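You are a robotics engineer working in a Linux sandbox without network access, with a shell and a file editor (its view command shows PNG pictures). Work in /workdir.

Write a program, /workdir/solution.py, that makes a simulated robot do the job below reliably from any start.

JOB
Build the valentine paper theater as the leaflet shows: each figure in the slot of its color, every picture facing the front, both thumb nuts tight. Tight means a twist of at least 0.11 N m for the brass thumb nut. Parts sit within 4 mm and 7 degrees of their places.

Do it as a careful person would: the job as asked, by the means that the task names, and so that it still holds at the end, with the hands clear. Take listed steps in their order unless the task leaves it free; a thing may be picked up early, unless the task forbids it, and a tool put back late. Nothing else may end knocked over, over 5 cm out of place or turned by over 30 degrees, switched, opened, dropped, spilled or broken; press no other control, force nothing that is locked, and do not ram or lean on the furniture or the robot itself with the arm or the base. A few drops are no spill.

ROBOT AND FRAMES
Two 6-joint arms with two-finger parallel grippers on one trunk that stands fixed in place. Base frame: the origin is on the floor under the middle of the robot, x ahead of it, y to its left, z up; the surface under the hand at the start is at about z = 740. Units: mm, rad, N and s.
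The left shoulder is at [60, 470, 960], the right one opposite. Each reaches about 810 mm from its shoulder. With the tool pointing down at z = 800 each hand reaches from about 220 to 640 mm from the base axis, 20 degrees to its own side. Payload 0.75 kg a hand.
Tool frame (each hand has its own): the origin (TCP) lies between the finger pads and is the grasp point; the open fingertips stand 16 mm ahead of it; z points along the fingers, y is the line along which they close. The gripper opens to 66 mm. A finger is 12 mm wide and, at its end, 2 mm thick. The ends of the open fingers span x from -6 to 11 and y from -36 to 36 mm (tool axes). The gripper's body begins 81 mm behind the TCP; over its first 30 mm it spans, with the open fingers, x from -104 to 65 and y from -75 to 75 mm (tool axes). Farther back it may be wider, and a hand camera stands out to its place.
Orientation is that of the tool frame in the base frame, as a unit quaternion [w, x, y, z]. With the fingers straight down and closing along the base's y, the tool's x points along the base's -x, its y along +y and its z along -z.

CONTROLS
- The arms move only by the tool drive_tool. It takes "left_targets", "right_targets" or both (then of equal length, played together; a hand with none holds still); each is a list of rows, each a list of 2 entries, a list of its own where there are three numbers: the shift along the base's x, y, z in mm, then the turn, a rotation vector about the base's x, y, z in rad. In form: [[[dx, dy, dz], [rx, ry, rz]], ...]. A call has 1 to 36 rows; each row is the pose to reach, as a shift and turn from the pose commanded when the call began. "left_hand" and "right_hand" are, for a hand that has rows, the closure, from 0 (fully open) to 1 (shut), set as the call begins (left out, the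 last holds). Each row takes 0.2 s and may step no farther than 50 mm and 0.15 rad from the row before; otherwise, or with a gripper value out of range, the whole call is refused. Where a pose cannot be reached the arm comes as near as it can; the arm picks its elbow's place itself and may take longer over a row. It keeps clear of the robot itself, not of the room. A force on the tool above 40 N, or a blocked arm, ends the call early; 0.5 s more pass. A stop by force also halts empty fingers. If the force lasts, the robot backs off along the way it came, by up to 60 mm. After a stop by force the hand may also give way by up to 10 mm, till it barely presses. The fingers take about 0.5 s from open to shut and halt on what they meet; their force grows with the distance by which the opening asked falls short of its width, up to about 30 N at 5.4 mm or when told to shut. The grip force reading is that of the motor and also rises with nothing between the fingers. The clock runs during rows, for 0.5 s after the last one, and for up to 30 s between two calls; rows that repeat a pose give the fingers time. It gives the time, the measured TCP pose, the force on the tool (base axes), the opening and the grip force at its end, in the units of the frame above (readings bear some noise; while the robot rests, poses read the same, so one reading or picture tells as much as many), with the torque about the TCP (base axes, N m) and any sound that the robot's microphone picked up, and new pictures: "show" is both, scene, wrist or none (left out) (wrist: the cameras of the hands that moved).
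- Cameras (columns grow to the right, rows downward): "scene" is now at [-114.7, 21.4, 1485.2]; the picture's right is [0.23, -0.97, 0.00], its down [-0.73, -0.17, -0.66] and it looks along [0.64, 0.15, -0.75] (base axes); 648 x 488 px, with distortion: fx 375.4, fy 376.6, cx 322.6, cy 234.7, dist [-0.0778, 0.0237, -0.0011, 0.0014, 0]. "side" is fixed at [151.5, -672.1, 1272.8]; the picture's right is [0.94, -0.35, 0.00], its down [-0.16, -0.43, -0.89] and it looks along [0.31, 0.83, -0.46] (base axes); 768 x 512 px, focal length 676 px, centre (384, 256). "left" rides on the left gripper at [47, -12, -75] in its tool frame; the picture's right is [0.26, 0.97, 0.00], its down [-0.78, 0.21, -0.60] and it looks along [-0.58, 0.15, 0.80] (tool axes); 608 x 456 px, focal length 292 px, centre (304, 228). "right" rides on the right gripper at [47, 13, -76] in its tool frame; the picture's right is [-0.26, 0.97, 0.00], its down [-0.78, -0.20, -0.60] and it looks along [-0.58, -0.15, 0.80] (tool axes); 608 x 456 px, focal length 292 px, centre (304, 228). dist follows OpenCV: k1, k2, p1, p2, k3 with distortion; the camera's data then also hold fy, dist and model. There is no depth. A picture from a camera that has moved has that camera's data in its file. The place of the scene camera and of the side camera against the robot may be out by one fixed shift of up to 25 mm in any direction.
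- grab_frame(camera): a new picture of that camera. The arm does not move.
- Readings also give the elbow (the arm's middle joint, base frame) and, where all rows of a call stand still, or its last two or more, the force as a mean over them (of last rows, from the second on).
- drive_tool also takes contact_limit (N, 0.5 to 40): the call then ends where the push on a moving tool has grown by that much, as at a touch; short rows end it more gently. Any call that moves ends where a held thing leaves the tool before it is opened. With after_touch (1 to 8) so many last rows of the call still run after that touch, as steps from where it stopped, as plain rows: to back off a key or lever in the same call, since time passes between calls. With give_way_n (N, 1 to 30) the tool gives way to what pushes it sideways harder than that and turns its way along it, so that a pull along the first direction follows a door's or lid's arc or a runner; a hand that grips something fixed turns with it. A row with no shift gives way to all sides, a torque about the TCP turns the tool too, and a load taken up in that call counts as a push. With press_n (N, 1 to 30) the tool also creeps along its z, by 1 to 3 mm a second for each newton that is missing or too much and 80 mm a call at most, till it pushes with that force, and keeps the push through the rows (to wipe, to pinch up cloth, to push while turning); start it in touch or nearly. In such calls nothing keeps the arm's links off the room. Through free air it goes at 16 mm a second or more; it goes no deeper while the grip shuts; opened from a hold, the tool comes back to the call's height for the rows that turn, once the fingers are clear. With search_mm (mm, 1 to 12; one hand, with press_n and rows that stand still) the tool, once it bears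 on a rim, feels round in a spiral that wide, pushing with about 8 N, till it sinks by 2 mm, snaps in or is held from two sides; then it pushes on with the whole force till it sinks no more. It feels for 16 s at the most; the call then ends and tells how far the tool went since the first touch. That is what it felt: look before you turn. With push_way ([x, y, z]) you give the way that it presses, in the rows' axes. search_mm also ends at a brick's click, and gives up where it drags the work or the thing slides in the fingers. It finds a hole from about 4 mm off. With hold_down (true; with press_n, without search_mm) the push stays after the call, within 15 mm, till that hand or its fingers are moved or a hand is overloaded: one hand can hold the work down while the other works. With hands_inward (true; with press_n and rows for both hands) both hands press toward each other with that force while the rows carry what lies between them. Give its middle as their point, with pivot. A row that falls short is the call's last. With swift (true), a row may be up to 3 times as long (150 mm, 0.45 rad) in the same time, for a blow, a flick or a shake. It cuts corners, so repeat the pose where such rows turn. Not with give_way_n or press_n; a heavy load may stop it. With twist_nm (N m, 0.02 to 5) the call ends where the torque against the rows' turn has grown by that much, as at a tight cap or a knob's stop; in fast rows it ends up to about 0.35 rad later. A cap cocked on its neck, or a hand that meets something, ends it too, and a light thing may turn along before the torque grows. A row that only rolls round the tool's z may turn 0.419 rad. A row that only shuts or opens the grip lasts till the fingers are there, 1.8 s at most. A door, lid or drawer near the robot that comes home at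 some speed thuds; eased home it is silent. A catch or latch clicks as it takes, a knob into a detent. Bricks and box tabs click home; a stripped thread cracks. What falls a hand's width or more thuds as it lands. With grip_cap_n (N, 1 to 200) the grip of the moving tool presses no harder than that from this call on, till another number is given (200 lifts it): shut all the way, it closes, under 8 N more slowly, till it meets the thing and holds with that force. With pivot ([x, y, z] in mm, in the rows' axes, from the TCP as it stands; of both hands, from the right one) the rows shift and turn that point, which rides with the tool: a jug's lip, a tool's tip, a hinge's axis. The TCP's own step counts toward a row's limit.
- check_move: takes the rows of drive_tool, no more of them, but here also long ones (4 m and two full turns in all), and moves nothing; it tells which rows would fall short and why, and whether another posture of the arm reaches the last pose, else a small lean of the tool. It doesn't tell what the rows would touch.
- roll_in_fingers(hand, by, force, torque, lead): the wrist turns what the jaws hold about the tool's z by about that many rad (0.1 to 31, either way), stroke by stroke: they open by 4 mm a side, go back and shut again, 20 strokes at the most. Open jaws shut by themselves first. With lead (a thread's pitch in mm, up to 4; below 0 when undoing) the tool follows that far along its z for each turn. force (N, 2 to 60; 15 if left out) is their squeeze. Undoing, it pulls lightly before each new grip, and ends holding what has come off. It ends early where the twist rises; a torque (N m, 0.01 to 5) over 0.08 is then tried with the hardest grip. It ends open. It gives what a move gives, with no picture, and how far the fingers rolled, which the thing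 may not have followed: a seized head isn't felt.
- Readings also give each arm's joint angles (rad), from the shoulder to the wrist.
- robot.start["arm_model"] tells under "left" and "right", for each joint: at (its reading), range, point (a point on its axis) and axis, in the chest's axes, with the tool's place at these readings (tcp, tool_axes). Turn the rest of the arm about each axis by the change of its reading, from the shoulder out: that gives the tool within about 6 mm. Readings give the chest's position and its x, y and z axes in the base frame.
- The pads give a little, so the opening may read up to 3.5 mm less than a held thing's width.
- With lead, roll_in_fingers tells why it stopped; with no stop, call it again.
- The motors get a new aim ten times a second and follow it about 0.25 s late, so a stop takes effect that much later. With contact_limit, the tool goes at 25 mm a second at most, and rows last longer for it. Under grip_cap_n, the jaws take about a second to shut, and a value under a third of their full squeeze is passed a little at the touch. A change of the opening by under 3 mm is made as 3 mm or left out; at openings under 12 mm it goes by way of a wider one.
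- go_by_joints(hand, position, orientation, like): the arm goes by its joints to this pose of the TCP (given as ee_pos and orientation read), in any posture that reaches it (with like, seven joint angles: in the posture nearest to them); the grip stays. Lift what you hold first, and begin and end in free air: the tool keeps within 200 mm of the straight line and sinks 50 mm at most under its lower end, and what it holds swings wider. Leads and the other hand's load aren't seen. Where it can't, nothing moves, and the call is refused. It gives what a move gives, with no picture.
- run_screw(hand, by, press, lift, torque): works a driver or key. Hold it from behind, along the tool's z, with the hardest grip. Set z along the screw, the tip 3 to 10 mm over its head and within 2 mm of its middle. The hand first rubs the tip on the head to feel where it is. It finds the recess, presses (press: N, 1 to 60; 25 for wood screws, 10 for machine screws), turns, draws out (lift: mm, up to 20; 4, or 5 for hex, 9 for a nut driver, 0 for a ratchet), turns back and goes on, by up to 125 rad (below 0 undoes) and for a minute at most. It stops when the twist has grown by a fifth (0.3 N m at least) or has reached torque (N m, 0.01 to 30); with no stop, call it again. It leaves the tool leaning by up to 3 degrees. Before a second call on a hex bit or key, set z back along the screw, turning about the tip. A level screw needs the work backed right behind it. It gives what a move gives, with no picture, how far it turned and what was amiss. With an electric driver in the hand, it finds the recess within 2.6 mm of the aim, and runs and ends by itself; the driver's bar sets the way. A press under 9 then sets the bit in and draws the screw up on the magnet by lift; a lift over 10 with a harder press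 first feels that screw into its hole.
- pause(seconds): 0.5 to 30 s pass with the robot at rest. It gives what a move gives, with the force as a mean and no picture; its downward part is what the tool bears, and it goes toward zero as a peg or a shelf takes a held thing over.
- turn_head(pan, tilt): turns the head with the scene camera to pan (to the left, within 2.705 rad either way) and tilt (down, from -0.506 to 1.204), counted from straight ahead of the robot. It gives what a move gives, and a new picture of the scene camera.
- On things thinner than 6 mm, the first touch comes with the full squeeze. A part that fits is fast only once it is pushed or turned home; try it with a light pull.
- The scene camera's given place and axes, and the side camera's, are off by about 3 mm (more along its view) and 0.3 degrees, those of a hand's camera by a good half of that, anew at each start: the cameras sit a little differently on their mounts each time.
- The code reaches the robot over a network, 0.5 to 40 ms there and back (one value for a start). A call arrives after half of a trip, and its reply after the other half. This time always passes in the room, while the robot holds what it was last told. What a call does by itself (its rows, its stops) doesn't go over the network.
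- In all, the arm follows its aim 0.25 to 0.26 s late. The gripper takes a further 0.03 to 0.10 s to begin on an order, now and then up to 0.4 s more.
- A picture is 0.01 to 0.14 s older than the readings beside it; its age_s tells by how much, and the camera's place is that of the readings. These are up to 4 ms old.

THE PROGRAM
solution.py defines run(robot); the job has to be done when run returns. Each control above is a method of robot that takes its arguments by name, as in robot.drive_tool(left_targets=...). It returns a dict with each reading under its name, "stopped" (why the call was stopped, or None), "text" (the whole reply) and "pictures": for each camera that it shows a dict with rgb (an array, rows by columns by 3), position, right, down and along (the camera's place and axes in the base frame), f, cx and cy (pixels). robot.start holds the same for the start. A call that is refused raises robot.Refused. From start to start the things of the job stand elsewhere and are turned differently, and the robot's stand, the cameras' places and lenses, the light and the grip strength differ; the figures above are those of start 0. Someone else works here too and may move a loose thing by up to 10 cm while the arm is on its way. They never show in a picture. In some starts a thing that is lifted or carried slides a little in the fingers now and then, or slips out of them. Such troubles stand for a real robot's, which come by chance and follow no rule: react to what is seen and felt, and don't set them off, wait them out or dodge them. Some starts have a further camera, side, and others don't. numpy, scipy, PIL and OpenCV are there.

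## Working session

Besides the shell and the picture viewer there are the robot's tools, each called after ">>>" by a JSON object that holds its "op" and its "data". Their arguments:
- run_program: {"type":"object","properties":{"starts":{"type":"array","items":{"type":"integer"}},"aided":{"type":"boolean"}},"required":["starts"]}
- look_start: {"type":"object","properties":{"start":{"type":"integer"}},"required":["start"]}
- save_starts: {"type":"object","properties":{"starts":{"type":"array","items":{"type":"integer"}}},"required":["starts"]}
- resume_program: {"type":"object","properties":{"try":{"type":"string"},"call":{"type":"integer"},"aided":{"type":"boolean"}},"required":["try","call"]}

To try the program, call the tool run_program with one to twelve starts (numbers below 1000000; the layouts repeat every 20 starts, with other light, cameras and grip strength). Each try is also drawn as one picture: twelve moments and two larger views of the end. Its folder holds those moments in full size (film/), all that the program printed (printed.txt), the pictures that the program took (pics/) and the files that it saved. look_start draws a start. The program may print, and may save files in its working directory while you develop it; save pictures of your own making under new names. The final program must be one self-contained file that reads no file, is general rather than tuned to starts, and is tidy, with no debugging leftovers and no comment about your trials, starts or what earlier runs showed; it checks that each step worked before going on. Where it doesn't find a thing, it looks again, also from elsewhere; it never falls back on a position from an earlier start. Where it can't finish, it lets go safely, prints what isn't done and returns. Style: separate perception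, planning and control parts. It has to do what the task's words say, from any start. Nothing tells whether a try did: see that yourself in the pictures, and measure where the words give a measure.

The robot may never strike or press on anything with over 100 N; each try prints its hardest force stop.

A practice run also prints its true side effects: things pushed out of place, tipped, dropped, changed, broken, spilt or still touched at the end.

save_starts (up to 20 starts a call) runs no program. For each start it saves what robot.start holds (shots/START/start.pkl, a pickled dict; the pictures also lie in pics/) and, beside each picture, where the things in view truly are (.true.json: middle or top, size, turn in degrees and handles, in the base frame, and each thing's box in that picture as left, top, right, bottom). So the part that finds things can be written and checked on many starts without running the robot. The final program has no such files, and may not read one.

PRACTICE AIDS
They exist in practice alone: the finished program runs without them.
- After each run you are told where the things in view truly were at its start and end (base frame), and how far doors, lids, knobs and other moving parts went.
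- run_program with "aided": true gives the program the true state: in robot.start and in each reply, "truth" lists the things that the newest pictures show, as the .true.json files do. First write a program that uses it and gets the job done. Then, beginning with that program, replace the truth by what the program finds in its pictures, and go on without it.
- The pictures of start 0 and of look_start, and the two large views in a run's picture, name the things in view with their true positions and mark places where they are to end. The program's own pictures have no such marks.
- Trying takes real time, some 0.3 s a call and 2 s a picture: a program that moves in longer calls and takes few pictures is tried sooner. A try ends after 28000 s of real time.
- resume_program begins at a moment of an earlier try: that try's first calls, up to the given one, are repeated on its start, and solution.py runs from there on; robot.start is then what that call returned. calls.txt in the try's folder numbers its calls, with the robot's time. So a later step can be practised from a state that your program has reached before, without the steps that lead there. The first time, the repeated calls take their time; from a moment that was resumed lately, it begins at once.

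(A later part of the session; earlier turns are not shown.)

```bash
cd /workdir && cat src/i_jobs.py
```

```text
# ============================================================================
# Planning: the leaflet's steps, the grips for them, and where the stage stands
# ============================================================================

PAD = np.array([3.0, 0.0, 8.0])
APPROACH, HOVER = 40.0, 12.0

Grip = namedtuple("Grip", "arm tool cost sweep", defaults=[0.0])
Solid = namedtuple("Solid", "shape pose")


def grip_at(point, rotation):
    """The tool pose that has the middle of its pads at this point."""
    return pose(point, rotation) @ pose(-PAD)


def grip_over(point, rotation, floor):
    """The same, drawn back along the fingers until their tips end at this height."""
    tool = grip_at(point, rotation)
    lowest = apply(tool, [(-3, 0, 16.7), (8.6, 0, 16.7)])[:, 2].min()
    return tool @ pose(EZ * (floor - lowest) / rotation[2, 2])


def askew(tool, degrees):
    """The pose turned about its pads, out of the plane of what they hold."""
    return tool @ pose(PAD, turn(EX * degrees * DEG)) @ pose(-PAD)


def from_side(side, degrees):
    """Closing along x, leaning in from the arm's side."""
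    return leaning(-side * np.pi / 2, degrees * DEG, -side * np.pi / 2)


def from_front(degrees):
    """Closing along y, leaning away from the robot."""
    return leaning(0, degrees * DEG, 0)


def card_grips(arm, height, offsets, flipped):
    return [Grip(arm, grip_at((0, arm.side * offset, height), from_side(arm.side, tilt) @ turn(EZ * np.pi * flip)),
                 ((tilt - 30) / 25) ** 2 + (offset / 60) ** 2 + 0.2 * (flip != flipped))
            for tilt in range(22, 71, 8) for offset in offsets for flip in (0, 1)]


def wall_grips(arm):
    return [Grip(arm, inverse(wall_pose(arm.side, 0, 0, 0)) @ grip_at((-offset, 0, 108), from_front(tilt)),
                 ((tilt - 25) / 25) ** 2 + (offset / 40) ** 2) for tilt in range(15, 66, 10) for offset in (0, 20, 36)]


def roof_grips(arm):
    """By the ends of its block."""
    return [Grip(arm, grip_over((0, 0, 15), from_front(tilt), ROOF_PLATE + 1.5), ((tilt - 20) / 25) ** 2)
            for tilt in range(10, 61, 10)]


def nut_grips(arm):
    """A leaning hand turns the nut by sweeping round it, so far to either side."""
    return [Grip(arm, grip_over((0, 0, 8), leaning(bearing, tilt * DEG, bearing), 2.5), (tilt / 22) ** 2 + 25 / sweep, sweep * DEG)
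            for bearing in -arm.side * np.arange(18, 80, 18) * DEG for tilt in range(0, 49, 8)
            for sweep in ((72, 54, 36) if tilt else (144,))]


def bush_grips(arm):
    """In front of the red flat there is no room for a hand across the card, so it is taken by its edges."""
    return [Grip(arm, pose((0, 0, 17), from_front(tilt)) @ pose((-3, 0, -11)), ((tilt - 50) / 15) ** 2) for tilt in (45, 50, 55, 60)]


def stage_grips(arm, side, wall_stands):
    """The stage is pulled by the front edge of a wall, or before that by the rim beside the wall's slot."""
    if wall_stands:
        return [Grip(arm, grip_at((-42, side * WALL_APART, height), from_front(tilt)), ((tilt - 50) / 25) ** 2 + height / 200)
                for tilt in (40, 50, 60) for height in (25, 45)]
    return [Grip(arm, grip_over((x, side * 80.1, -2), from_front(tilt), -6), ((tilt - 20) / 25) ** 2 + (x / 40) ** 2)
            for tilt in (10, 20, 30, 40) for x in (2, -16)]


class Job:
    """One part, its seat on the stage, and the grips that can take it there.

    depth: how far it goes down from where it enters. widths: the fingers' opening round it, on it and when they let go.
    play: how far, in mm and degrees, it may sit off. turns: in how many turns about the vertical it looks the same.
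    drop: how far over its seat it may be let go. thread: the part of the depth that it has to be screwed down.
    """

    def __init__(self, stage, part, seat, depth, grips, widths, play, facing=EX, host=None, turns=1, drop=0, thread=0):
        self.part, self.seat, self.depth, self.grips, self.play, self.facing = part, seat, depth, grips, play, facing
        self.turns, self.drop, self.thread = turns, drop, thread
        self.open, self.shut, self.loose = widths
        self.base, self.seat_on_base = (host.part, inverse(host.seat) @ seat) if host else (stage, seat)
        self.fits, self.picks = {}, {}

    def seat_pose(self):
        return self.base.pose @ self.seat_on_base

    def sits(self):
        shift, angle = apart(self.seat_pose(), self.part.pose)
        return shift < 3 and angle < 5 * DEG

    def tools(self, grip):
        """The poses of the hand at the seat, on the stage."""
        return [self.seat @ pose(rotation=turn(EZ * angle)) @ grip.tool for angle in sorted({-grip.sweep, 0.0, grip.sweep}, key=abs)]


def leaflet(world):
    """The jobs in the leaflet's order."""
    arms, jobs = world.arms, {}
    card_play = (0.2, 0.2, 0.1), (0.3, 1.5, 0.5)

    def add(name, *details, **more):
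        jobs[name] = Job(world.stage, world.parts[name], *details, **more)

    def beside(stand):
        return arms["left" if stand[1] > 0 else "right"]

    for name, (slot, _) in FIGURE_SLOTS.items():
        grips = card_grips(beside(CUT_OUTS[name][0]), world.parts[name].shape.boxes[0, 1, 2] - 13, [0], False)
        add(name, pose((*slot, -TAB)), TAB, grips, (20, 1.8, 14), card_play)
    for name, side in SIDES.items():
        add(name + " wall", wall_pose(side, WALL_MIDDLE, WALL_APART, 0), WALL_TAB, wall_grips(arms[name]), (30, 11, 26),
            ((0.2, 0.2, 0.1), (0.15, 0.1, 0.2)), facing=EY)
    for name, (stand, groove, *_) in FLATS.items():
        grips = card_grips(beside(stand), FLAT_HEIGHT - 6, [0, 20, 40, 55], True)
        add(name, pose((WALL_MIDDLE + groove, 0, 0)), WALL_HEIGHT, grips, (22, 1.8, 12), ((0.3, 0.4, 0.3), 0.15),
            facing=unit((1, np.sign(stand[1]), 0)), drop=30)
    add("roof", pose((WALL_MIDDLE, 0, WALL_HEIGHT)), STUD_HEIGHT, roof_grips(arms["left"]) + roof_grips(arms["right"]),
        (64, 43, 58), ((1, 1, 0.2), (0.1, 0.2, 0.7)), facing=unit((0, 1, 1)), turns=2)
    for name, side in SIDES.items():
        add(name + " nut", pose((WALL_MIDDLE, side * STUD_APART, WALL_HEIGHT + ROOF_PLATE)), STUD_HEIGHT - ROOF_PLATE,
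            nut_grips(arms[name]), (42, 23, 38), ((0.2, 0.2, 0.5), 0), turns=20, thread=6)
    add("bush", pose((*BUSH_SLOT, -TAB)), TAB, bush_grips(arms["right"]), (66, 56.4, 64), card_play, facing=EY)
    add("heart", jobs["roof"].seat @ pose(EZ * (ROOF_HEIGHT - TAB)), TAB, card_grips(arms["left"], 46, [9], True),
        (20, 1.8, 14), card_play, host=jobs["roof"])
    return list(jobs.values())


def cheapest(options, terms):
    """The least cost and its option; `terms` yields the parts of an option's cost, the quickest to work out first."""
    best = (np.inf, None)
    for option in options:
        total = 0.0
        for term in terms(option):
            total += term
            if total >= best[0]:
                break
        else:
            best = (total, option)
    return best


def pinch_cost(clear):
    return max(0.0, 6 / (clear + 3) - 0.4) if clear > 0 else np.inf


def stretch_cost(spare):
    return max(0.0, 1 - spare / 30) if spare > 0 else np.inf


class Planner:
    DRAG_COST = 1.5
    ROOF_REST = pose((BATTEN[0] - 8, 0, BOARD_TOP + 8))
    RIM = np.array([point for point in skin([(z, -58, 58, -86, 86) for z in (-10, 0)], 5) if (abs(point[:2]) == (58, 86)).any()])

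    def __init__(self, world):
        self.world, self.jobs = world, leaflet(world)
        places = [pose((x, y, STAGE_TOP), turn(EZ * yaw * DEG))
                  for yaw in range(-36, 37, 12) for y in range(-60, 61, 15) for x in range(-15, 46, 12)]
        self.places = [place for place in places if self.stands_free(place, [world.board])]
        self.roof = next(job for job in self.jobs if job.part.name == "roof")
        self.table, self.theaters = {}, {}

    def forget(self):
        """Drop what was worked out for the roof and the nuts where they lay."""
        for job in self.jobs:
            if job.turns > 1:
                job.picks.clear()
                self.table.pop(job, None)

    def built(self, job, stage):
        """What stands on the stage before this job, as one solid."""
        if job not in self.theaters:
            self.theaters[job] = shape = Shape()
            earlier = self.jobs[:self.jobs.index(job)] if job else self.jobs
            corners = [apply(one.seat, box) for one in earlier for box in one.part.shape.boxes]
            shape.boxes = np.sort(corners + [np.zeros((2, 3))], axis=1)
        return [Solid(self.theaters[job], stage), Solid(self.world.stage.shape, stage)]

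    def waiting(self, job):
        """What stands round the stage while this job's part is in the hand."""
        later = self.jobs[self.jobs.index(job) + 1:] if job else []
        return [self.world.table, self.world.board] + [one.part for one in later if one.part not in self.world.unplaced]

    def fit(self, job, grip):
        """The cost of the hand's closeness to the theater, and how far over its seat the part has to be let go."""
        if id(grip) not in job.fits:
            points = np.concatenate([hand_points(grip.arm, tool, job.loose) for tool in job.tools(grip)])
            job.fits[id(grip)] = min((pinch_cost(room(points + EZ * drop, self.built(job, pose()), 12) + 1) + drop / 20, drop)
                                     for drop in range(0, job.drop + 1, 5))
        return job.fits[id(grip)]

    def pick(self, job, grip, stage):
        """The cost of taking the part with this grip: which of its like turns is taken, and how askew."""
        def terms(option):
            like, skew = option
            yield (skew / 9) ** 2
            tool = job.part.pose @ pose(rotation=turn(EZ * like)) @ askew(grip.tool, skew)
            poses = tool, tool @ pose(-EZ * APPROACH), shifted(tool, EZ * 25)
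            if (id(grip), option) not in job.picks:
                cost = stretch_cost(min(spare_reach(grip.arm, one) for one in poses))
                if np.isfinite(cost):
                    points = np.concatenate([arm_points(grip.arm, one, job.open) for one in poses[:2]])
                    cost += pinch_cost(room(points[points[:, 2] > BOARD_TOP + 12], self.waiting(job), 12) + 1)
                    cost += (job.turns > 1) * abs(grip.arm.joints_to_reach(tool)[[3, 5]]).sum() / 20
                job.picks[id(grip), option] = cost
            yield job.picks[id(grip), option]
            points = np.concatenate([hand_points(grip.arm, one, job.open) for one in poses])
            yield pinch_cost(room(points, self.built(job, stage), 15) - 3)

        if job.part.parent is not None:
            return 0.0, (0.0, 0)
        likes = 2 * np.pi * np.arange(job.turns) / job.turns
        skews = sorted(range(-12, 13, 2), key=abs) if job.drop else [0]
        options = [(like, skew) for like in likes for skew in skews]
        return cheapest(sorted(options, key=lambda option: job.picks.get((id(grip), option), 0) * (job.turns > 1)), terms)

    def choose(self, job, stage, margin=0.0):
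        """The least cost of a job with the stage at this pose, and the grip for it."""
        def terms(grip):
            yield grip.cost
            tools = [stage @ tool for tool in job.tools(grip)]
            yield np.inf if min(wrist_spare(grip.arm, tool) for tool in tools) < margin else 0
            cost, drop = self.fit(job, grip)
            yield cost
            yield np.inf if grip.sweep and abs(grip.arm.joints_to_reach(tools[0])[5]) + grip.sweep > JOINT_HIGH[5] - 0.2 else 0
            yield stretch_cost(min(spare_reach(grip.arm, shifted(tool, EZ * height))
                                   for tool in tools for height in (drop, job.depth + HOVER)) - margin)
            yield self.pick(job, grip, stage)[0]
            points = np.concatenate([arm_points(grip.arm, shifted(tool, EZ * drop), job.loose) for tool in tools])
            yield pinch_cost(room(points, self.waiting(job), 12) - margin / 2)

        return cheapest(sorted(job.grips, key=lambda grip: grip.cost), terms)

    def stands_free(self, stage, others, margin=5.5):
        return room(apply(stage, self.RIM), others, margin + 1) > margin

    def loose(self, job):
        """The parts that lie on the mat until this job is done."""
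        return [one.part for one in self.jobs[self.jobs.index(job):]
                if one.turns > 1 and one.part.parent is None and one.part not in self.world.unplaced]

    def outlook(self, job, roof=None):
        """For this job and each later one, the least cost of all from there on with the stage at each of the places."""
        ahead, result = np.full(len(self.places), self.DRAG_COST), [np.zeros(len(self.places))]
        for one in self.jobs[self.jobs.index(job):][::-1]:
            if one not in self.table:
                self.table[one] = np.array([self.choose(one, place, 4)[0] for place in self.places])
            others = [roof if roof and part.shape is roof.shape else part for part in self.loose(one)]
            free = np.array([self.stands_free(place, others) for place in self.places])
            ahead = np.where(free, np.minimum(self.table[one], 30), 60) + np.minimum(ahead, ahead.min() + self.DRAG_COST)
            result.insert(0, ahead)
        return result

    def cost_of_staying(self, job, outlook):
        """The least cost of all from this job on, if it is done with the stage where it is."""
        so_far, least = 0.0, np.inf
        for one, later in zip(self.jobs[self.jobs.index(job):], outlook[1:]):
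            so_far += self.choose(one, self.world.stage.pose)[0]
            least = min(least, so_far + later.min() + self.DRAG_COST)
            if so_far > least:
                break
        return least

    def pull(self, job, start, goal):
        """The least cost of pulling the stage straight from start to goal before this job, and the grip for it."""
        path = [between(start, goal, part) for part in np.linspace(0, 1, 7)]
        around = self.waiting(job) + ([job.part] if job and job.part.parent is None else [])
        if not all(self.stands_free(stage, around[1:], 2) for stage in path[2:]):
            return np.inf, None

        def terms(grip):
            yield grip.cost
            yield stretch_cost(min(spare_reach(grip.arm, stage @ grip.tool) for stage in path))
            yield pinch_cost(room(hand_points(grip.arm, grip.tool, 22), self.built(job, pose())[:1], 3) + 5)
            points = np.concatenate([arm_points(grip.arm, stage @ grip.tool, 22) for stage in path])
            yield pinch_cost(room(points, around, 12) - 2)

        standing = [one.part.name for one in (self.jobs[:self.jobs.index(job)] if job else self.jobs)]
        return cheapest([grip for arm in self.world.arms.values() for name, side in SIDES.items()
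                         for grip in stage_grips(arm, side, name + " wall" in standing)], terms)

    def first_pull(self, job, goal):
        """The grip and the end of the first of one or two pulls that take the stage to the goal."""
        start = self.world.stage.pose
        cost, grip = self.pull(job, start, goal)
        if cost < 3:
            return grip, goal
        middle = between(start, goal, 0.5)
        for via in sorted(self.places, key=lambda place: np.dot(apart(place, middle), (1, 100)))[:40]:
            first = self.pull(job, start, via)
            if first[0] + self.DRAG_COST < cost and first[0] + self.pull(job, via, goal)[0] + self.DRAG_COST < cost:
                return first[1], via
        return (grip, goal) if grip else None

    def better_place(self, job):
        """The pull that should come before this job, if any."""
        if self.choose(job, self.world.stage.pose)[0] < 1 and not self.table:
            return None
        outlook = self.outlook(job)
        staying = self.cost_of_staying(job, outlook)
        for k in np.argsort(outlook[0])[:12]:
            if outlook[0][k] + self.DRAG_COST < staying and np.isfinite(self.table[job][k]):
                pull = self.first_pull(job, self.places[k])
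                if pull:
                    return pull
        return None

    def roof_is_in_the_way(self, job):
        roof = self.world.parts["roof"]
        if roof not in self.loose(job) or not self.table:
            return False
        return self.outlook(job, Solid(roof.shape, self.ROOF_REST))[0].min() + self.DRAG_COST < self.outlook(job)[0].min()
```

```bash
cd /workdir && cat src/g_world.py src/e_belief.py
```

```text
# ============================================================================
# Perception: the things on the board, and finding them
# ============================================================================

def from_above(view, image, level, x_range, y_range, cell):
    """An image of the view as it lies on a level plane: rows along x, columns along y."""
    x, y = np.meshgrid(np.arange(*x_range, cell), np.arange(*y_range, cell), indexing="ij")
    points = apply(inverse(view.pose), np.dstack([x, y, np.full(x.shape, level)]))
    pixels = np.where(points[..., 2:] > 10, view.pixels(points), -10).astype(np.float32)
    return cv2.remap(image, pixels[..., 0], pixels[..., 1], cv2.INTER_LINEAR)


def best_places(evidence, footprint, headings, cell, rim, gap):
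    """Score a footprint at every cell and heading: evidence inside it counts for it, evidence round it against it."""
    half = int(np.linalg.norm(footprint, axis=1).max() / cell + rim / cell + 2)
    padded = np.pad(evidence.astype(np.float32), half)
    scores = []
    for angle in headings:
        inside = np.zeros((2 * half + 1,) * 2, np.uint8)
        corners = footprint @ turn(EZ * angle)[:2, :2].T / cell + half
        cv2.fillPoly(inside, [np.rint(corners[:, ::-1] * 16).astype(np.int32)], 1, shift=4)
        outside = cv2.distanceTransform(1 - inside, cv2.DIST_L2, 3) * cell
        around = (outside > gap) & (outside < rim)
        kernel = 0.5 * (inside / inside.sum() - around / around.sum())
        scores.append(cv2.matchTemplate(padded, kernel.astype(np.float32), cv2.TM_CCORR))
    return np.max(scores, 0), np.asarray(headings)[np.argmax(scores, 0)]


def strangeness(view, drawing):
    """Where the mat or the table should show: 1 where something else does, -1 where they do. Elsewhere 0."""
    rgb = cv2.GaussianBlur(view.rgb.astype(np.float32), (0, 0), 0.8) + 8
    tint, bright = rgb / rgb.sum(2, keepdims=True), rgb.sum(2)
    drawn = drawing.colours[drawing.face]
    drawn /= drawn.sum(2, keepdims=True)
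    strange, known = np.ones(bright.shape, np.float32), np.zeros(bright.shape, bool)
    for ground in (MAT, TABLE, WOOD):
        there = (np.abs(drawn - np.divide(ground, sum(ground))).sum(2) < 0.004) & ~view.robot
        if there.sum() > 200:
            unlike = np.maximum(np.linalg.norm(tint - np.median(tint[there], 0), axis=2) / 0.038,
                                (bright / np.percentile(bright[there], 75) - 1) / 0.25)
            near = cv2.dilate(there.astype(np.uint8), np.ones((5, 5), np.uint8)) > 0
            strange[near] = np.minimum(strange, 2 * unlike - 2)[near]
            known |= there
    known = cv2.erode(known.astype(np.uint8), np.ones((3, 3), np.uint8)) > 0
    return np.maximum(strange, -1) * known


Doubt = namedtuple("Doubt", "body shift degrees frame", defaults=[None])


class World:
    def __init__(self, start):
        belief = self.belief = Belief()
        self.trunk = Body(belief, "trunk", None, pose())
        self.head = Body(belief, "head camera", None, pose(), self.trunk)
        self.arms = {name: Arm(belief, self.trunk, name, start) for name in SIDES}
        self.table = Body(belief, "table", table_shape(), pose())
        self.board = Body(belief, "board", board_shape(), pose())
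        self.stage = Body(belief, "stage", stage_shape(), pose(STAGE_HOME), None, (2, 2, 0), (0, 0, 1))
        parts = [Body(belief, name, cut_out_shape(*look), pose((*stand, 752)), None, (0.2, 0.2, 0.1), (0.5, 1.5, 0.5))
                 for name, (stand, _, *look) in CUT_OUTS.items()]
        parts += [Body(belief, name, flat_shape(*look), pose((*stand, 751)), None, (0.2, 0.2, 0.1), (0.1, 1.5, 0.1))
                  for name, (stand, _, *look) in FLATS.items()]
        parts += [Body(belief, name + " wall", wall_shape(), wall_pose(side, *WALL_STAND, 763), None, (0.2, 0.2, 0.1), (1, 0.1, 0.2))
                  for name, side in SIDES.items()]
        parts += [Body(belief, "roof", roof_shape(), pose())]
        parts += [Body(belief, name + " nut", nut_shape(), pose()) for name in SIDES]
        self.fingers = [Body(belief, "finger", finger_shape(side), pose()) for side in (1, -1)]
        self.parts = {part.name: part for part in parts}
        self.unplaced = {self.parts[name] for name in ("roof", "left nut", "right nut")}

    def drawn(self):
        return [self.table, self.board, self.stage] + [part for part in self.parts.values() if part not in self.unplaced]

    def held_by(self, arm):
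        return next((part for part in self.parts.values() if part.parent is arm), None)

    def other(self, arm):
        return next(one for one in self.arms.values() if one is not arm)

    def see(self, view, *doubts):
        """Take in a picture. A doubted body that does not show where it is believed to be is sought farther off."""
        belief, drawn = self.belief, self.drawn()
        groups = [[body for body in drawn if body.rides_on(doubt.body)] for doubt in doubts]
        seen = belief.fit(view, [body for body in drawn[1:] if not any(body in group for group in groups)], drawn)
        for doubt, group in zip(doubts, groups):
            before = belief.snapshot()
            near = belief.fit(view, group, drawn)
            if agreement(near) < 0.7:
                after = belief.snapshot()
                belief.restore(before)
                doubt.body.loosen(*doubt[1:])
                far = belief.fit(view, group, drawn)
                if agreement(far) > agreement(near) + 0.12:
                    say('   WIDE', doubt.body.name, agreement(near), agreement(far), six(inverse(after[1][belief.members.index(doubt.body)]) @ doubt.body.state))  # dev
                    near = far
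                else:
                    belief.restore(after)
            seen.update(near)
        keep(view, drawn)  # dev
        return seen

    def lose(self, part):
        part.put(None, part.pose, 0, 0)
        self.unplaced.add(part)

    def slide_stage(self, place, about):
        """The stage was pulled to about this place by a hand at that point."""
        self.stage.put(None, pose((*place[:2, 3], STAGE_TOP), turn(EZ * heading(place))), 0, 0)
        self.stage.loosen((1.5, 1.5, 0), (0, 0, 2.5), pose(about))

    def find_stage(self, view):
        """Seek the stage, with what stands on it, near its last place and then all round that."""
        stage, group = self.stage, [body for body in self.drawn() if body.rides_on(self.stage)]
        seen = self.see(view, Doubt(stage, (30, 30, 0), (0, 0, 15)))
        last, best = stage.pose, (agreement({body: seen[body] for body in group}), self.belief.snapshot())
        before = best[1]
        for shift in circle((0, 0), 130, 8):
            if best[0] > 0.5:
                break
            self.belief.restore(before)
            stage.put(None, shifted(last, (*shift, 0)), (25, 25, 0), (0, 0, 15))
            merit = agreement(self.belief.fit(view, group, self.drawn()))
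            if merit > best[0] + 0.05:
                best = merit, self.belief.snapshot()
        self.belief.restore(best[1])
        say('   stage', best[0], six(stage.pose))  # dev
        return best[0] > 0.4

    def likely_places(self, view, footprint, level, headings, count):
        """The places on and round the board at which something of this outline and height shows, the best first."""
        cell, x_range, y_range = 2.0, (-240, 180), (-420, 420)
        evidence = from_above(view, strangeness(view, Drawing(view, self.drawn())), level, x_range, y_range, cell)
        score, angle = best_places(evidence, footprint, headings, cell, 12, 5)
        for _ in range(count):
            row, column = np.unravel_index(np.argmax(score), score.shape)
            yield score[row, column], pose((x_range[0] + row * cell, y_range[0] + column * cell, 0), turn(EZ * angle[row, column]))
            cv2.circle(score, (int(column), int(row)), 12, -9.0, -1)

    def find_loose(self, view, part):
        """Seek the roof or a nut in a picture."""
        is_roof = part is self.parts["roof"]
        footprint, level = (rectangle((0, 0), ROOF_SIZE), 15) if is_roof else (circle((0, 0), NUT_WIDTH), 8)
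        before, best = self.belief.snapshot(), (0.0, None)
        self.unplaced.add(part)
        for score, place in list(self.likely_places(view, footprint, BOARD_TOP + level, np.arange(0, 180 if is_roof else 1, 4) * DEG, 3)):
            self.belief.restore(before)
            foot = BOARD_TOP if (np.abs(place[:2, 3]) < np.divide(BOARD_SIZE, 2)).all() else TABLE_TOP
            if is_roof:
                part.put(None, shifted(place, EZ * (BOARD_TOP + 7)), (3, 3, 2), (4, 6, 2))
            else:
                part.put(None, shifted(place, EZ * foot), (3, 3, 0), 0)
            merit = score + agreement(self.belief.fit(view, [part], self.drawn() + [part]))
            say('   candidate', part.name, score, merit, six(part.pose))  # dev
            if merit > best[0]:
                best = merit, self.belief.snapshot()
        self.belief.restore(best[1] if best[0] > 1.0 else before)
        if best[0] > 1.0:
            self.unplaced.remove(part)

    def calibrate_camera(self, arm, view):
        """Fit a hand camera's mount to the outlines of its fingers."""
        for finger, side in zip(self.fingers, (1, -1)):
            finger.put(arm, pose((0, side * arm.opening / 2, 0)), 0, 0)
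        view.robot = np.zeros_like(view.robot)
        return self.belief.fit(view, self.fingers, self.fingers)

    def find_board(self, picture):
        """Place the robot against the board, which the head camera finds by its blue mat."""
        self.trunk.put(None, pose(), 0, 0)
        self.head.put(self.trunk, given_pose(picture), 13, 0.3)
        view = View(picture, self.head)
        red, _, blue = np.moveaxis(cv2.blur(view.rgb, (3, 3)).astype(np.float32), 2, 0)
        evidence = np.clip(((blue - red) / (blue + red + 20) + 0.05) * 10, -1, 1) * ~view.robot
        cell, x_range, y_range = 5, (100, 950), (-700, 700)
        score, angle = best_places(from_above(view, evidence, BOARD_TOP, x_range, y_range, cell),
                                   rectangle((0, 0), BOARD_SIZE), np.arange(-24, 25, 3) * DEG, cell, 30, 0)
        row, column = np.unravel_index(np.argmax(score), score.shape)
        board = pose((x_range[0] + row * cell, y_range[0] + column * cell, 0), turn(EZ * angle[row, column]))
        self.trunk.put(None, inverse(board), 0, 0)
        self.trunk.loosen((20, 20, 2), (0, 0, 2), pose())
        return self.belief.fit(view, self.drawn()[1:], self.drawn())


def wall_pose(side, x, apart, height):
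    return pose((x, side * apart, height), turn(EZ * (side < 0) * np.pi))


# ============================================================================
# Perception: one Kalman filter over the poses of all things and the arms' errors
# ============================================================================

class Belief:
    MODEL_ERROR = np.array([0.12, 0.12, 0.12, 0.0015, 0.0015, 0.0015])

    def __init__(self):
        self.members = []
        self.covariance = np.zeros((0, 0))

    def join(self, member, spread):
        size = len(self.covariance)
        self.members.append(member)
        self.covariance = np.pad(self.covariance, (0, len(spread)))
        self.covariance[size:, size:] = np.diag(np.square(spread))
        return slice(size, size + len(spread))

    def transform(self, place, rows):
        """Replace the errors at `place` by these combinations of all errors."""
        self.covariance[place] = rows @ self.covariance
        self.covariance[:, place] = self.covariance @ rows.T

    def snapshot(self):
        return self.covariance.copy(), [member.state.copy() for member in self.members]

    def restore(self, snapshot):
        self.covariance = snapshot[0].copy()
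        for member, state in zip(self.members, snapshot[1]):
            member.state = state.copy()

    def fit(self, view, bodies, drawn):
        """Correct the belief by the outlines of `bodies` in a picture that shows `drawn`.

        Returns for each body the number of its outline points in view and the part of them that agree.
        """
        variance, axes = np.linalg.eigh(self.covariance)
        root = axes[:, variance > 1e-12] * np.sqrt(variance[variance > 1e-12])
        count = root.shape[1]
        applied, reach, rounds = np.zeros(count), None, 0
        while reach is None or reach > 3 or rounds < 2:
            view.pose = view.camera.pose
            edges = Edges(view, Drawing(view, drawn), bodies)
            if len(edges.pixel) < 8:
                return {body: (0, 0.0) for body in bodies}
            moves, camera = edges.slopes(), view.camera.motions()
            slopes = np.zeros((len(moves), count + 6 * len(bodies)))
            for k, body in enumerate(bodies):
                own = edges.body == k
                slopes[own, :count] = moves[own] @ ((body.motions() - camera) @ root)
                slopes[own, count + 6 * k:count + 6 * k + 6] = moves[own] @ adjoint(body.pose) * self.MODEL_ERROR
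            if reach is None:
                reach = np.clip(3 * np.percentile(np.linalg.norm(slopes, axis=1), 90), 3, 70)
            else:
                reach = max(3, reach / 3.5)
            edges.search(reach)
            values, information, agrees = edges.solve(slopes, np.r_[-applied, np.zeros(6 * len(bodies))], reach,
                                                         guess=rounds == 0 and reach > 4)
            change = root @ values[:count]
            for member in self.members:
                member.correct(change[member.place])
            applied += values[:count]
            rounds += 1
        view.pose = view.camera.pose
        self.covariance = root @ np.linalg.inv(information)[:count, :count] @ root.T
        self.last = edges, agrees, applied  # dev
        counts, sums = (np.bincount(edges.body, weights, len(bodies)) for weights in (None, agrees))
        return dict(zip(bodies, zip(counts, sums / np.maximum(counts, 1))))


def agreement(seen):
    """Of all the outline points that a fit reports, the part that agrees with the picture."""
    return sum(count * share for count, share in seen.values()) / (sum(count for count, _ in seen.values()) + 5)


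def six_spreads(shift, degrees):
    return np.r_[np.broadcast_to(shift, 3), np.broadcast_to(degrees, 3) * DEG]


class Body:
    """A rigid thing whose pose is kept relative to what carries it."""

    def __init__(self, belief, name, shape, local, parent=None, shift=0.0, degrees=0.0):
        self.belief, self.name, self.shape, self.parent = belief, name, shape, parent
        self.state = np.array(local, float)
        self.place = belief.join(self, six_spreads(shift, degrees))

    @property
    def pose(self):
        return self.state if self.parent is None else self.parent.pose @ self.state

    def motions(self):
        """Its motion in the world for each unit of each error in the belief."""
        result = np.zeros((6, len(self.belief.covariance))) if self.parent is None else self.parent.motions()
        result[:, self.place] += adjoint(self.pose)
        return result

    def correct(self, change):
        self.state = self.state @ step(change)

    def put(self, parent, local, shift, degrees):
        """Forget where it was and believe it to be at this place."""
        self.parent, self.state = parent, np.array(local, float)
        self.belief.transform(self.place, np.zeros((6, len(self.belief.covariance))))
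        self.loosen(shift, degrees)

    def hand_to(self, parent):
        """From now on it moves with `parent`."""
        here, own = self.pose, self.motions()
        self.belief.transform(self.place, adjoint(inverse(here)) @ (own if parent is None else own - parent.motions()))
        self.parent, self.state = parent, here if parent is None else inverse(parent.pose) @ here

    def rename(self, like):
        """Take one of its turns that look the same for its pose."""
        self.belief.transform(self.place, adjoint(inverse(like)) @ np.eye(len(self.belief.covariance))[self.place])
        self.state = self.state @ like

    def rides_on(self, other):
        return self is other or isinstance(self.parent, Body) and self.parent.rides_on(other)

    def loosen(self, shift, degrees, frame=None):
        """It may have moved by about this much along and about the axes of `frame`, or its own."""
        root = (np.eye(6) if frame is None else adjoint(inverse(self.pose) @ frame)) * six_spreads(shift, degrees)
        self.belief.covariance[self.place, self.place] += root @ root.T

    def spread(self, other=None):
        """How well its pose is known, against another body or the world."""
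        rows = adjoint(inverse(self.pose)) @ (self.motions() - (0 if other is None else other.motions()))
        return np.sqrt(np.abs(np.diag(rows @ self.belief.covariance @ rows.T)))
```

```bash
cd /workdir && cat src/c_kit.py src/f_arm.py; cat dev/rec.py dev/build.sh
```

```text
# ============================================================================
# The kit: what its parts look like, where the board holds them and where the
# leaflet puts them. The world frame is the board's: x away from the robot,
# y to its left, z the height over the floor.
# ============================================================================

TABLE_TOP, BOARD_TOP, STAGE_TOP = 740.0, 748.0, 764.0
BOARD_SIZE, STAGE_SIZE, ROOF_SIZE = (320, 720), (116, 172), (52, 172)
STAGE_HOME = (41, 0, STAGE_TOP)
CARD, TAB, TAPER = 3.0, 10.0, 1.4
FLAT_WIDTH, FLAT_HEIGHT = 139.0, 118.0
WALL_MIDDLE, WALL_APART, WALL_HEIGHT, WALL_TAB = 4.0, 71.0, 119.0, 12.0
STUD_APART, STUD_HEIGHT = 73.5, 18.0
ROOF_PLATE, ROOF_HEIGHT = 8.0, 20.0
NUT_WIDTH, NUT_HEIGHT = 25.0, 12.0

WHITE, DARK, BRASS = (200, 190, 183), (62, 45, 28), (190, 140, 45)
WOOD, WOOD_SIDE, MAT, TABLE = (195, 158, 110), (165, 128, 88), (110, 125, 160), (170, 135, 100)
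CARD_BACK, CARD_BORDER = (140, 110, 85), (215, 210, 215)

FOOT = [(-11, 15), (-11, 10), (-8, 10), (-8, 0), (8, 0), (8, 10), (11, 10), (11, 15)]
HEART = [(0, 50), (6, 58.5), (12, 61.5), (18, 61), (24.5, 57), (27, 49), (26, 42), (20, 33), (11.5, 24), (14, 15),
         (15, 14), (15, 10), (12, 10), (12, 0)]
FLOWERS = [(16, 14.1), (9.7, 13.3), (12.1, 18.8), (12.7, 26.3), (8.2, 21.9), (5.8, 28.7), (3.9, 19.3), (1.5, 18.1), (-1, 20.3),
           (-5.4, 17.3), (-9.8, 14.8), (-7.8, 24.1), (-21.2, 19.8), (-21.1, 16.3), (-25.2, 18.3)]

# name: (stand, stand's length, outline, colour of the face, colour of the tab, coloured areas)
CUT_OUTS = {
    "mail box": ((-105, -235), 28, FOOT + mirrored([(2.5, 15), (2.5, 38.5), (9, 38.5), (9, 54), (6, 58)]),
                 CARD_BORDER, (60, 105, 55),
                 [(mirrored([(8.2, 39.3), (8.2, 53.5), (5.5, 57)]), (125, 140, 120)),
                  (mirrored([(1.6, 16), (1.6, 39)]), (160, 110, 95)),
                  (mirrored([(7.5, 12), (6.5, 14.5), (2.5, 16)]), (95, 135, 80))]),
    "lamb": ((-105, 235), 28,
             FOOT + [(5.5, 15), (5.5, 29), (8.8, 29.5), (8.8, 48), (6, 50), (9.5, 54), (8.5, 57), (9.5, 61), (6, 65),
                     (2, 64), (-3, 67), (-7, 65), (-11, 62), (-9, 57), (-9.5, 54), (-6, 50), (-8.8, 48), (-8.8, 29.5),
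                     (-5.5, 29), (-5.5, 15)], CARD_BORDER, (65, 100, 155),
             [(mirrored([(8, 30.5), (7, 41), (8.3, 46), (4.5, 49.3)]), (95, 130, 160)),
              (mirrored([(4.3, 19.5), (4.3, 30)]), (170, 135, 120)),
              (mirrored([(3, 49.8), (8.3, 54), (6, 59)]), (180, 150, 135))]),
    "bear": ((-70, -310), 28,
             FOOT + [(5, 15), (4.5, 28), (9, 29), (9, 38), (12.5, 45), (9, 55), (7, 59), (11, 64), (8, 72), (-1, 73),
                     (-4, 76.5), (-9, 74), (-9, 68), (-11, 64), (-7.5, 59), (-9.5, 55), (-13.5, 45), (-10, 38),
                     (-10, 29), (-6.5, 28), (-6.5, 15)], CARD_BORDER, (115, 55, 85),
             [([(7.5, 30), (7.5, 39), (11.3, 45), (7.5, 55), (-8, 55), (-12, 45), (-8.5, 39), (-8.5, 30)], (205, 125, 150)),
              (rectangle((-1, 24), (8, 7)), (190, 95, 110)),
              ([(7, 66), (7, 71), (-2, 72), (-5, 75), (-8.5, 73), (-7.5, 66)], (190, 80, 110))]),
    "puppy": ((-70, 310), 28,
              FOOT + [(7.5, 16), (7.5, 28), (11.5, 35), (12, 52), (9, 60), (7, 62), (9, 70), (5, 78), (0, 79.5), (-7, 77),
                      (-10.5, 70), (-9.5, 61), (-13.5, 54), (-12, 46), (-13.5, 40), (-11, 32), (-8, 28), (-8.5, 16)],
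              CARD_BORDER, (75, 70, 80),
              [([(6.5, 29.5), (10.5, 36), (10.7, 52), (8, 59.5), (-8, 60), (-12.3, 53), (-9, 45), (-8.5, 30)], (135, 130, 135)),
               (rectangle((-0.5, 21), (13, 16)), (70, 62, 72)),
               ([(6, 62), (7.5, 70), (4, 77), (-6, 76.5), (-9.3, 69), (-8, 62)], (125, 105, 100))]),
    "heart": ((-70, 155), 36, mirrored(HEART), (175, 150, 95), (115, 108, 100),
              [(mirrored([(0, 48.5), (7, 56), (14, 58.5), (21, 56), (24, 49), (23.5, 44), (18, 36), (0, 16)]), (160, 50, 70))]),
    "bush": ((-70, -155), 42,
             [(-27.4, 10), (-15, 10), (-15, 0), (15, 0), (15, 10)] + arc((19, 15.7), 9.7, -36, 103) + arc((7, 22), 10.5, 18, 140)
             + arc((-8, 21), 10.5, 47, 165) + arc((-20, 15), 9, 77, 214),
             (60, 100, 68), (115, 108, 100), [(circle(centre, 5.1, 10), (150, 135, 65)) for centre in FLOWERS]),
}

# name: (place on the stage, colour round the slot)
FIGURE_SLOTS = {"mail box": ((-20, 43), (85, 145, 80)), "lamb": ((28, -2), (90, 130, 190)),
                "bear": ((4, 20), (210, 110, 150)), "puppy": ((4, -20), (110, 98, 98))}
BUSH_SLOT = (-48, -30)

# name: (stand, groove in the walls, colour, half of the window)
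FLATS = {"blue flat": ((130, -272), 36, (120, 160, 205), []),
         "green flat": ((30, 272), 12, (105, 140, 95), [(46, 6), (46, 52), (43, 65), (36, 76), (24, 83.5), (0, 86)]),
         "pink flat": ((30, -272), -12, (215, 145, 180), [(51, 6), (51, 55), (44, 78), (35, 86), (18, 93), (0, 95)]),
         "red flat": ((130, 272), -36, (160, 55, 65), [(57.5, 6), (58.5, 40), (56, 65), (46, 87), (30, 99), (0, 103.5)])}
WALL_STAND = (75, 148)
BATTEN = (-100, 45)


def table_shape():
    shape = Shape().face(lift(rectangle((100, 0), (700, 1500)), 2, TABLE_TOP), TABLE, edges=False)
    leaflet = [((190, -320, TABLE_TOP), (450, 320, 850)), ((220, -320, TABLE_TOP), (450, 320, 1050))]
    shape.boxes += [((-250, -750, 700), (450, 750, TABLE_TOP))] + leaflet
    return shape.finish()


def board_shape():
    shape = Shape().box((0, 0), BOARD_SIZE, TABLE_TOP, BOARD_TOP, WOOD_SIDE, WOOD)
    shape.paint(rectangle((0, 0), np.subtract(BOARD_SIZE, 2)), BOARD_TOP, MAT)
    stands = [(stand, (19, length), 761.7, (3.6, length - 11.4)) for stand, length, *_ in CUT_OUTS.values()]
    stands += [(stand, (19, 150.6), 764.7, (3.8, 139.6)) for stand, *_ in FLATS.values()]
    for side in (1, -1):
        stands.append((np.multiply(WALL_STAND, (1, side)), (72, 22), 762.8, (60.6, 6.5)))
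        shape.box(np.multiply(BATTEN, (1, side)), (40, 10), BOARD_TOP, BOARD_TOP + 8, WOOD_SIDE, WOOD)
    for centre, size, top, slot in stands:
        shape.box(centre, size, BOARD_TOP, top, WOOD_SIDE, WOOD).paint(rectangle(centre, slot), top, DARK)
    return shape.finish()


def stage_shape():
    """Its origin is the middle of its top."""
    shape = Shape().box((0, 0), STAGE_SIZE, BOARD_TOP - STAGE_TOP, 0, (150, 110, 70), (200, 165, 115))
    shape.paint(rectangle((0, -8), (STAGE_SIZE[1], 16)), -STAGE_SIZE[0] / 2, (200, 85, 115), axis=0, facing=-1)
    for centre, colour in FIGURE_SLOTS.values():
        shape.paint(rectangle(centre, (13, 26)), 0, colour).paint(rectangle(centre, (3.4, 16.5)), 0, DARK, 2)
    for side in (1, -1):
        shape.paint(rectangle((WALL_MIDDLE, side * WALL_APART), (60.5, 6.4)), 0, DARK)
    return shape.paint(rectangle(BUSH_SLOT, (3.4, 30.6)), 0, DARK).finish()


def cut_out_shape(outline, colour, tab_colour, areas):
    """Its origin is the middle of its tab's tapered end; the picture faces -x."""
    width = 2 * max(y for y, z in outline if z == 0)
    shape = Shape().prism([(y, max(z, TAPER)) for y, z in outline], 0, -CARD / 2, CARD / 2, WHITE, colour, CARD_BACK, smooth=True)
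    end, root = lift(rectangle((0, 0), (CARD - TAPER, width - TAPER)), 2, 0), lift(rectangle((0, 0), (CARD, width)), 2, TAPER)
    for k in range(4):
        shape.face([end[k - 1], end[k], root[k], root[k - 1]], tab_colour)
    for area, area_colour in areas + [(rectangle((0, (TAB + TAPER) / 2), (width, TAB - TAPER)), tab_colour)]:
        shape.paint(area, -CARD / 2, area_colour, axis=0, facing=-1)
    return shape.finish()


def flat_shape(colour, window):
    """Its origin is the middle of its lower edge; the picture faces -x."""
    half = FLAT_WIDTH / 2
    outline = mirrored([(0, FLAT_HEIGHT), (half, FLAT_HEIGHT), (half, 0)] + ([(0.01, 0), (0.01, 6)] + window if window else []))
    shape = Shape().prism(outline, 0, -CARD / 2, CARD / 2, np.multiply(colour, 1.05), colour, CARD_BACK, smooth=True)
    if not window:
        shape.paint(rectangle((0, 10), (FLAT_WIDTH, 20)), -CARD / 2, (105, 145, 95), axis=0, facing=-1)
    return shape.finish(lambda points: (np.abs(points[:, 1]) > half - 0.1) | (points[:, 2] % FLAT_HEIGHT < 0.1))


def wall_shape():
    """Its origin is the middle of its lower face, the tab hangs below; the grooves face -y."""
    outline = [(48, 6), (-48, 6), (-48, -6)]
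    for x in (-36, -12, 12, 36):
        outline += [(x - 1.8, -6), (x - 1.8, -1), (x + 1.8, -1), (x + 1.8, -6)]
    shape = Shape().prism(outline + [(48, -6)], 2, 0, WALL_HEIGHT, WHITE)
    for k, (corners, normal, _, layer) in enumerate(shape.faces):
        if corners[:, 1].max() == -1:
            shape.faces[k] = (corners, normal, np.array([100.0, 92.0, 88.0]), layer)
    shape.box((0, 0), (60, 6), -WALL_TAB, 0, WHITE)
    stud = circle((0, STUD_APART - WALL_APART), 5, 10)
    return shape.prism(stud, 2, WALL_HEIGHT, WALL_HEIGHT + STUD_HEIGHT, BRASS, smooth=True).finish()


def roof_shape():
    """Its origin is the middle of its lower face."""
    shape = Shape().box((0, 0), ROOF_SIZE, 0, ROOF_PLATE, WHITE)
    shape.box((0, 0), (16, 44), ROOF_PLATE, ROOF_HEIGHT, (185, 150, 70), (190, 155, 80))
    for side in (1, -1):
        shape.paint(circle((0, side * STUD_APART), 8, 12), ROOF_PLATE, (90, 85, 85))
    return shape.paint(rectangle((0, 0), (3.5, 24.6)), ROOF_HEIGHT, DARK).finish()


def nut_shape():
    """Its origin is the middle of its lower face."""
    shape = Shape().prism(circle((0, 0), NUT_WIDTH, 20), 2, 0, NUT_HEIGHT, (150, 110, 40), None, BRASS, smooth=True)
    return shape.paint(circle((0, 0), 6, 10), NUT_HEIGHT, (60, 45, 25)).finish()


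def finger_shape(side):
    """The end of one finger with the jaws shut, in the tool frame."""
    tip = np.array([(-1.53, 0, 16.73), (8.63, 0, 16.73), (8.28, 2.17, 16.73), (-3.01, 2.17, 16.73)])
    base = np.array([(-15.23, 3.71, -22), (-0.3, 3.71, -22), (16.18, 18.67, -22), (-15.23, 18.67, -22)])
    tip, base = ((corners * (1, side, 1))[::side] for corners in (tip, base))
    shape = Shape().face(tip, (30, 30, 30))
    for k in range(4):
        n = (k + 1) % 4
        shape.face([base[k], base[n], tip[n], tip[k]], (30, 30, 30), edges=[False, True, True, True])
    return shape.finish()


# ============================================================================
# Perception: where an arm truly is, from its motors' readings
# ============================================================================

SIDES = {"left": 1.0, "right": -1.0}
SHOULDER, UPPER_ARM, FOREARM, HAND = np.array([60.0, 470.0, 960.0]), np.array([59.55, 0.0, 300.0]), 300.0, 199.7
JOINT_LOW, JOINT_HIGH = np.array([[-3.05, -1.81, 0.035, -3.05, -1.83, -3.05], [3.05, 1.22, 3.10, 3.05, 2.19, 3.05]])
WRIST_TO_TOOL = turn(EY * np.pi / 2)
DOWN = np.diag([-1.0, 1.0, -1.0])


def chain(side, joints):
    """The tool's pose in the base frame, with each joint's axis and a point on it."""
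    shoulder = SHOULDER * (1, side, 1)
    waist = turn(EZ * -side * joints[0])
    upper = waist @ turn(EY * joints[1])
    elbow = shoulder + upper @ UPPER_ARM
    fore = upper @ turn(EY * (joints[2] - np.pi / 2))
    wrist = elbow + fore[:, 0] * FOREARM
    rolled = fore @ turn(EX * -side * joints[3])
    hand = rolled @ turn(EY * joints[4]) @ turn(EX * -side * joints[5])
    axes = np.array([-side * EZ, waist[:, 1], waist[:, 1], -side * fore[:, 0], rolled[:, 1], -side * hand[:, 0]])
    return pose(wrist + hand[:, 0] * HAND, hand @ WRIST_TO_TOOL), axes, np.array([shoulder, shoulder, elbow, wrist, wrist, wrist])


def joints_for(side, tool):
    """The joint angles for a tool pose in the base frame; out of reach, those of the stretched arm."""
    wrist = tool[:3, 3] - tool[:3, 2] * HAND - SHOULDER * (1, side, 1)
    upper, bend = np.linalg.norm(UPPER_ARM), np.arctan2(UPPER_ARM[0], UPPER_ARM[2])
    span = min(np.linalg.norm(wrist), upper + FOREARM - 1e-6)
    bearing = np.arctan2(wrist[1], wrist[0])
    shoulder = (np.arctan2(np.hypot(*wrist[:2]), wrist[2]) - bend
                - np.arccos((upper ** 2 + span ** 2 - FOREARM ** 2) / (2 * upper * span)))
    elbow = np.pi + bend - np.arccos((upper ** 2 + FOREARM ** 2 - span ** 2) / (2 * upper * FOREARM))
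    rest = (turn(EZ * bearing) @ turn(EY * (shoulder + elbow - np.pi / 2))).T @ tool[:3, :3] @ WRIST_TO_TOOL.T
    return np.array([-side * bearing, shoulder, elbow, -side * np.arctan2(rest[1, 0], -rest[2, 0]),
                     np.arccos(np.clip(rest[0, 0], -1, 1)), -side * np.arctan2(rest[0, 1], rest[0, 2])])


def weight_on(side, joints):
    """Roughly the torque of the arm's weight about each joint, in N m."""
    tool, axes, points = chain(side, joints)
    shoulder, _, elbow, wrist = points[:4]
    masses = [(1, 0.8, shoulder + 0.75 * (elbow - shoulder)), (2, 0.75, (elbow + wrist) / 2),
              (5, 0.8, apply(tool, (-10, 0, 70 - HAND)))]
    return sum(mass * 9.81e-3 * (np.cross(centre - points, -EZ) * axes).sum(1) * (np.arange(6) <= link)
               for link, mass, centre in masses)


def read_pose(reply, name):
    w, x, y, z = reply[name + "_orientation"]
    return pose(reply[name + "_ee_pos"], Rotation.from_quat([x, y, z, w]).as_matrix())


class Arm:
    """Each joint is off its reading by an offset, a sag under weight, some play and a rest that changes as it moves."""

    SHIFT, OFFSET, SAG, PLAY, REST = slice(0, 3), slice(3, 9), slice(9, 15), slice(15, 21), slice(21, 27)
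    REST_SPREAD = np.array([1.5, 1.5, 1.5, 3, 3, 3]) * 1e-3

    def __init__(self, belief, trunk, name, start):
        self.belief, self.trunk, self.name, self.side = belief, trunk, name, SIDES[name]
        self.state = np.zeros(27)
        self.place = belief.join(self, np.r_[3, 3, 3, np.array([20, 15, 15, 55, 35, 55, 0, 1, 2, 6, 6, 0, 1, 1, 1, 2, 2, 2]) * 1e-3,
                                             self.REST_SPREAD])
        self.joints, self.sense = np.delete(start[name + "_joint angles"], 2), np.zeros(6)
        self.read(start)
        mount = inverse(self.reading) @ given_pose(start["pictures"][name])
        self.camera = Body(belief, name + " camera", None, mount, self, 1.5, 0.2)

    def read(self, reply):
        """Take in a reply. The tool's pose gives the joint angles more finely than their own readings do."""
        reading, joints = read_pose(reply, self.name), np.delete(reply[self.name + "_joint angles"], 2)
        self.opening, self.twist = reply[self.name + "_gripper_width"], reading[:3, 2] @ reply[self.name + "_ft_torque"]
        self.force = np.array(reply[self.name + "_force"])  # dev
        finer = joints_for(self.side, reading)
        joints = np.where(np.abs(finer - joints) < 0.02, finer, joints)
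        moved = joints - self.joints
        self.sense = np.clip(self.sense + moved / 0.004, -1, 1)
        kept = np.exp(-np.abs(moved).max() / 0.5)
        rest = np.arange(self.place.start, self.place.stop)[self.REST]
        self.state[self.REST] *= kept
        self.belief.covariance[rest] *= kept
        self.belief.covariance[:, rest] *= kept
        self.belief.covariance[rest, rest] += (1 - kept ** 2) * self.REST_SPREAD ** 2
        self.reading, self.joints, self.weight = reading, joints, weight_on(self.side, joints)
        self.posed = None

    def errors(self, weight, sense):
        return self.state[self.OFFSET] + self.state[self.SAG] * weight + self.state[self.PLAY] * sense + self.state[self.REST]

    @property
    def base(self):
        return self.trunk.pose @ pose(self.state[self.SHIFT])

    def true_chain(self):
        key = self.state.tobytes()
        if self.posed is None or self.posed[0] != key:
            self.posed = key, chain(self.side, self.joints + self.errors(self.weight, self.sense))
        return self.posed[1]

    @property
    def pose(self):
        return self.base @ self.true_chain()[0]

    def motions(self):
        _, axes, points = self.true_chain()
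        turns = np.c_[np.cross(points, axes), axes].T
        result = self.trunk.motions()
        result[:, self.place] += adjoint(self.base) @ np.c_[np.eye(6, 3), turns, turns * self.weight, turns * self.sense, turns]
        return result

    def correct(self, change):
        self.state = self.state + change

    def joints_to_reach(self, tool, sense=None):
        """The readings at which the tool truly has this pose in the world."""
        true = joints_for(self.side, inverse(self.base) @ tool)
        weight = weight_on(self.side, true - self.errors(self.weight, 0))
        return true - self.errors(weight, self.sense if sense is None else sense)

    def pose_at(self, joints):
        return self.base @ chain(self.side, joints + self.errors(weight_on(self.side, joints), self.sense))[0]




import pickle, time, sys
np.set_printoptions(precision=2, suppress=True, linewidth=220)
class Rec:
    def __init__(s, robot):
        s.robot = robot; s.start = robot.start; s.Refused = robot.Refused; s.count = 0; s.file = open('log.stream', 'wb'); s.add('start', {}, robot.start)
    def add(s, name, kw, r):
        r = dict(r); r['wall'] = time.time(); s.time = r.get("time", s.__dict__.get("time", 0))
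        if r.get('pictures'):
            r['pictures'] = {k: {**p, 'rgb': cv2.imencode('.png', np.ascontiguousarray(p['rgb']))[1]} for k, p in r['pictures'].items()}
        pickle.dump((name, kw, r), s.file); s.file.flush(); s.count += 1
        odd = [l for l in r.get('text', '').split('\n') if l and not l.startswith(('left', 'right', 'time', 'chest', 'head', 'taken'))]
        if odd and name != 'start': say('TEXT', odd)
    def __getattr__(s, name):
        f = getattr(s.robot, name)
        def call(**kw):
            r = f(**kw); s.add(name, kw, r); return r
        return call
OUT = open('out.txt', 'w'); KEPT = open('views.stream', 'wb')
def say(*a):
    print(REC.count - 1, *[round(float(x), 2) if isinstance(x, (float, np.floating)) else x for x in a], file=OUT, flush=True)
def six(p):
    d = as_six(p); return np.r_[d[:3], d[3:] / DEG].round(1)
def keep(view, drawn):
    pickle.dump((REC.count - 1, dict(pose=view.pose, bodies={b.name: b.pose for b in drawn})), KEPT); KEPT.flush()
plain_run = run
def run(robot):
    global REC
    REC = Rec.__new__(Rec); REC.__init__(robot); t = time.process_time(); w = time.time()
    try: globals().get('experiment', plain_run)(REC)
    except Exception:
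        import traceback; traceback.print_exc(); traceback.print_exc(file=OUT); OUT.flush()
    finally: say('END cpu', time.process_time() - t, 'sim', REC.time, 'wall', time.time() - w)
#!/bin/bash
cd /workdir; cat src/*.py "$@" dev/rec.py > solution.py; python3 -m py_compile solution.py && echo built
```

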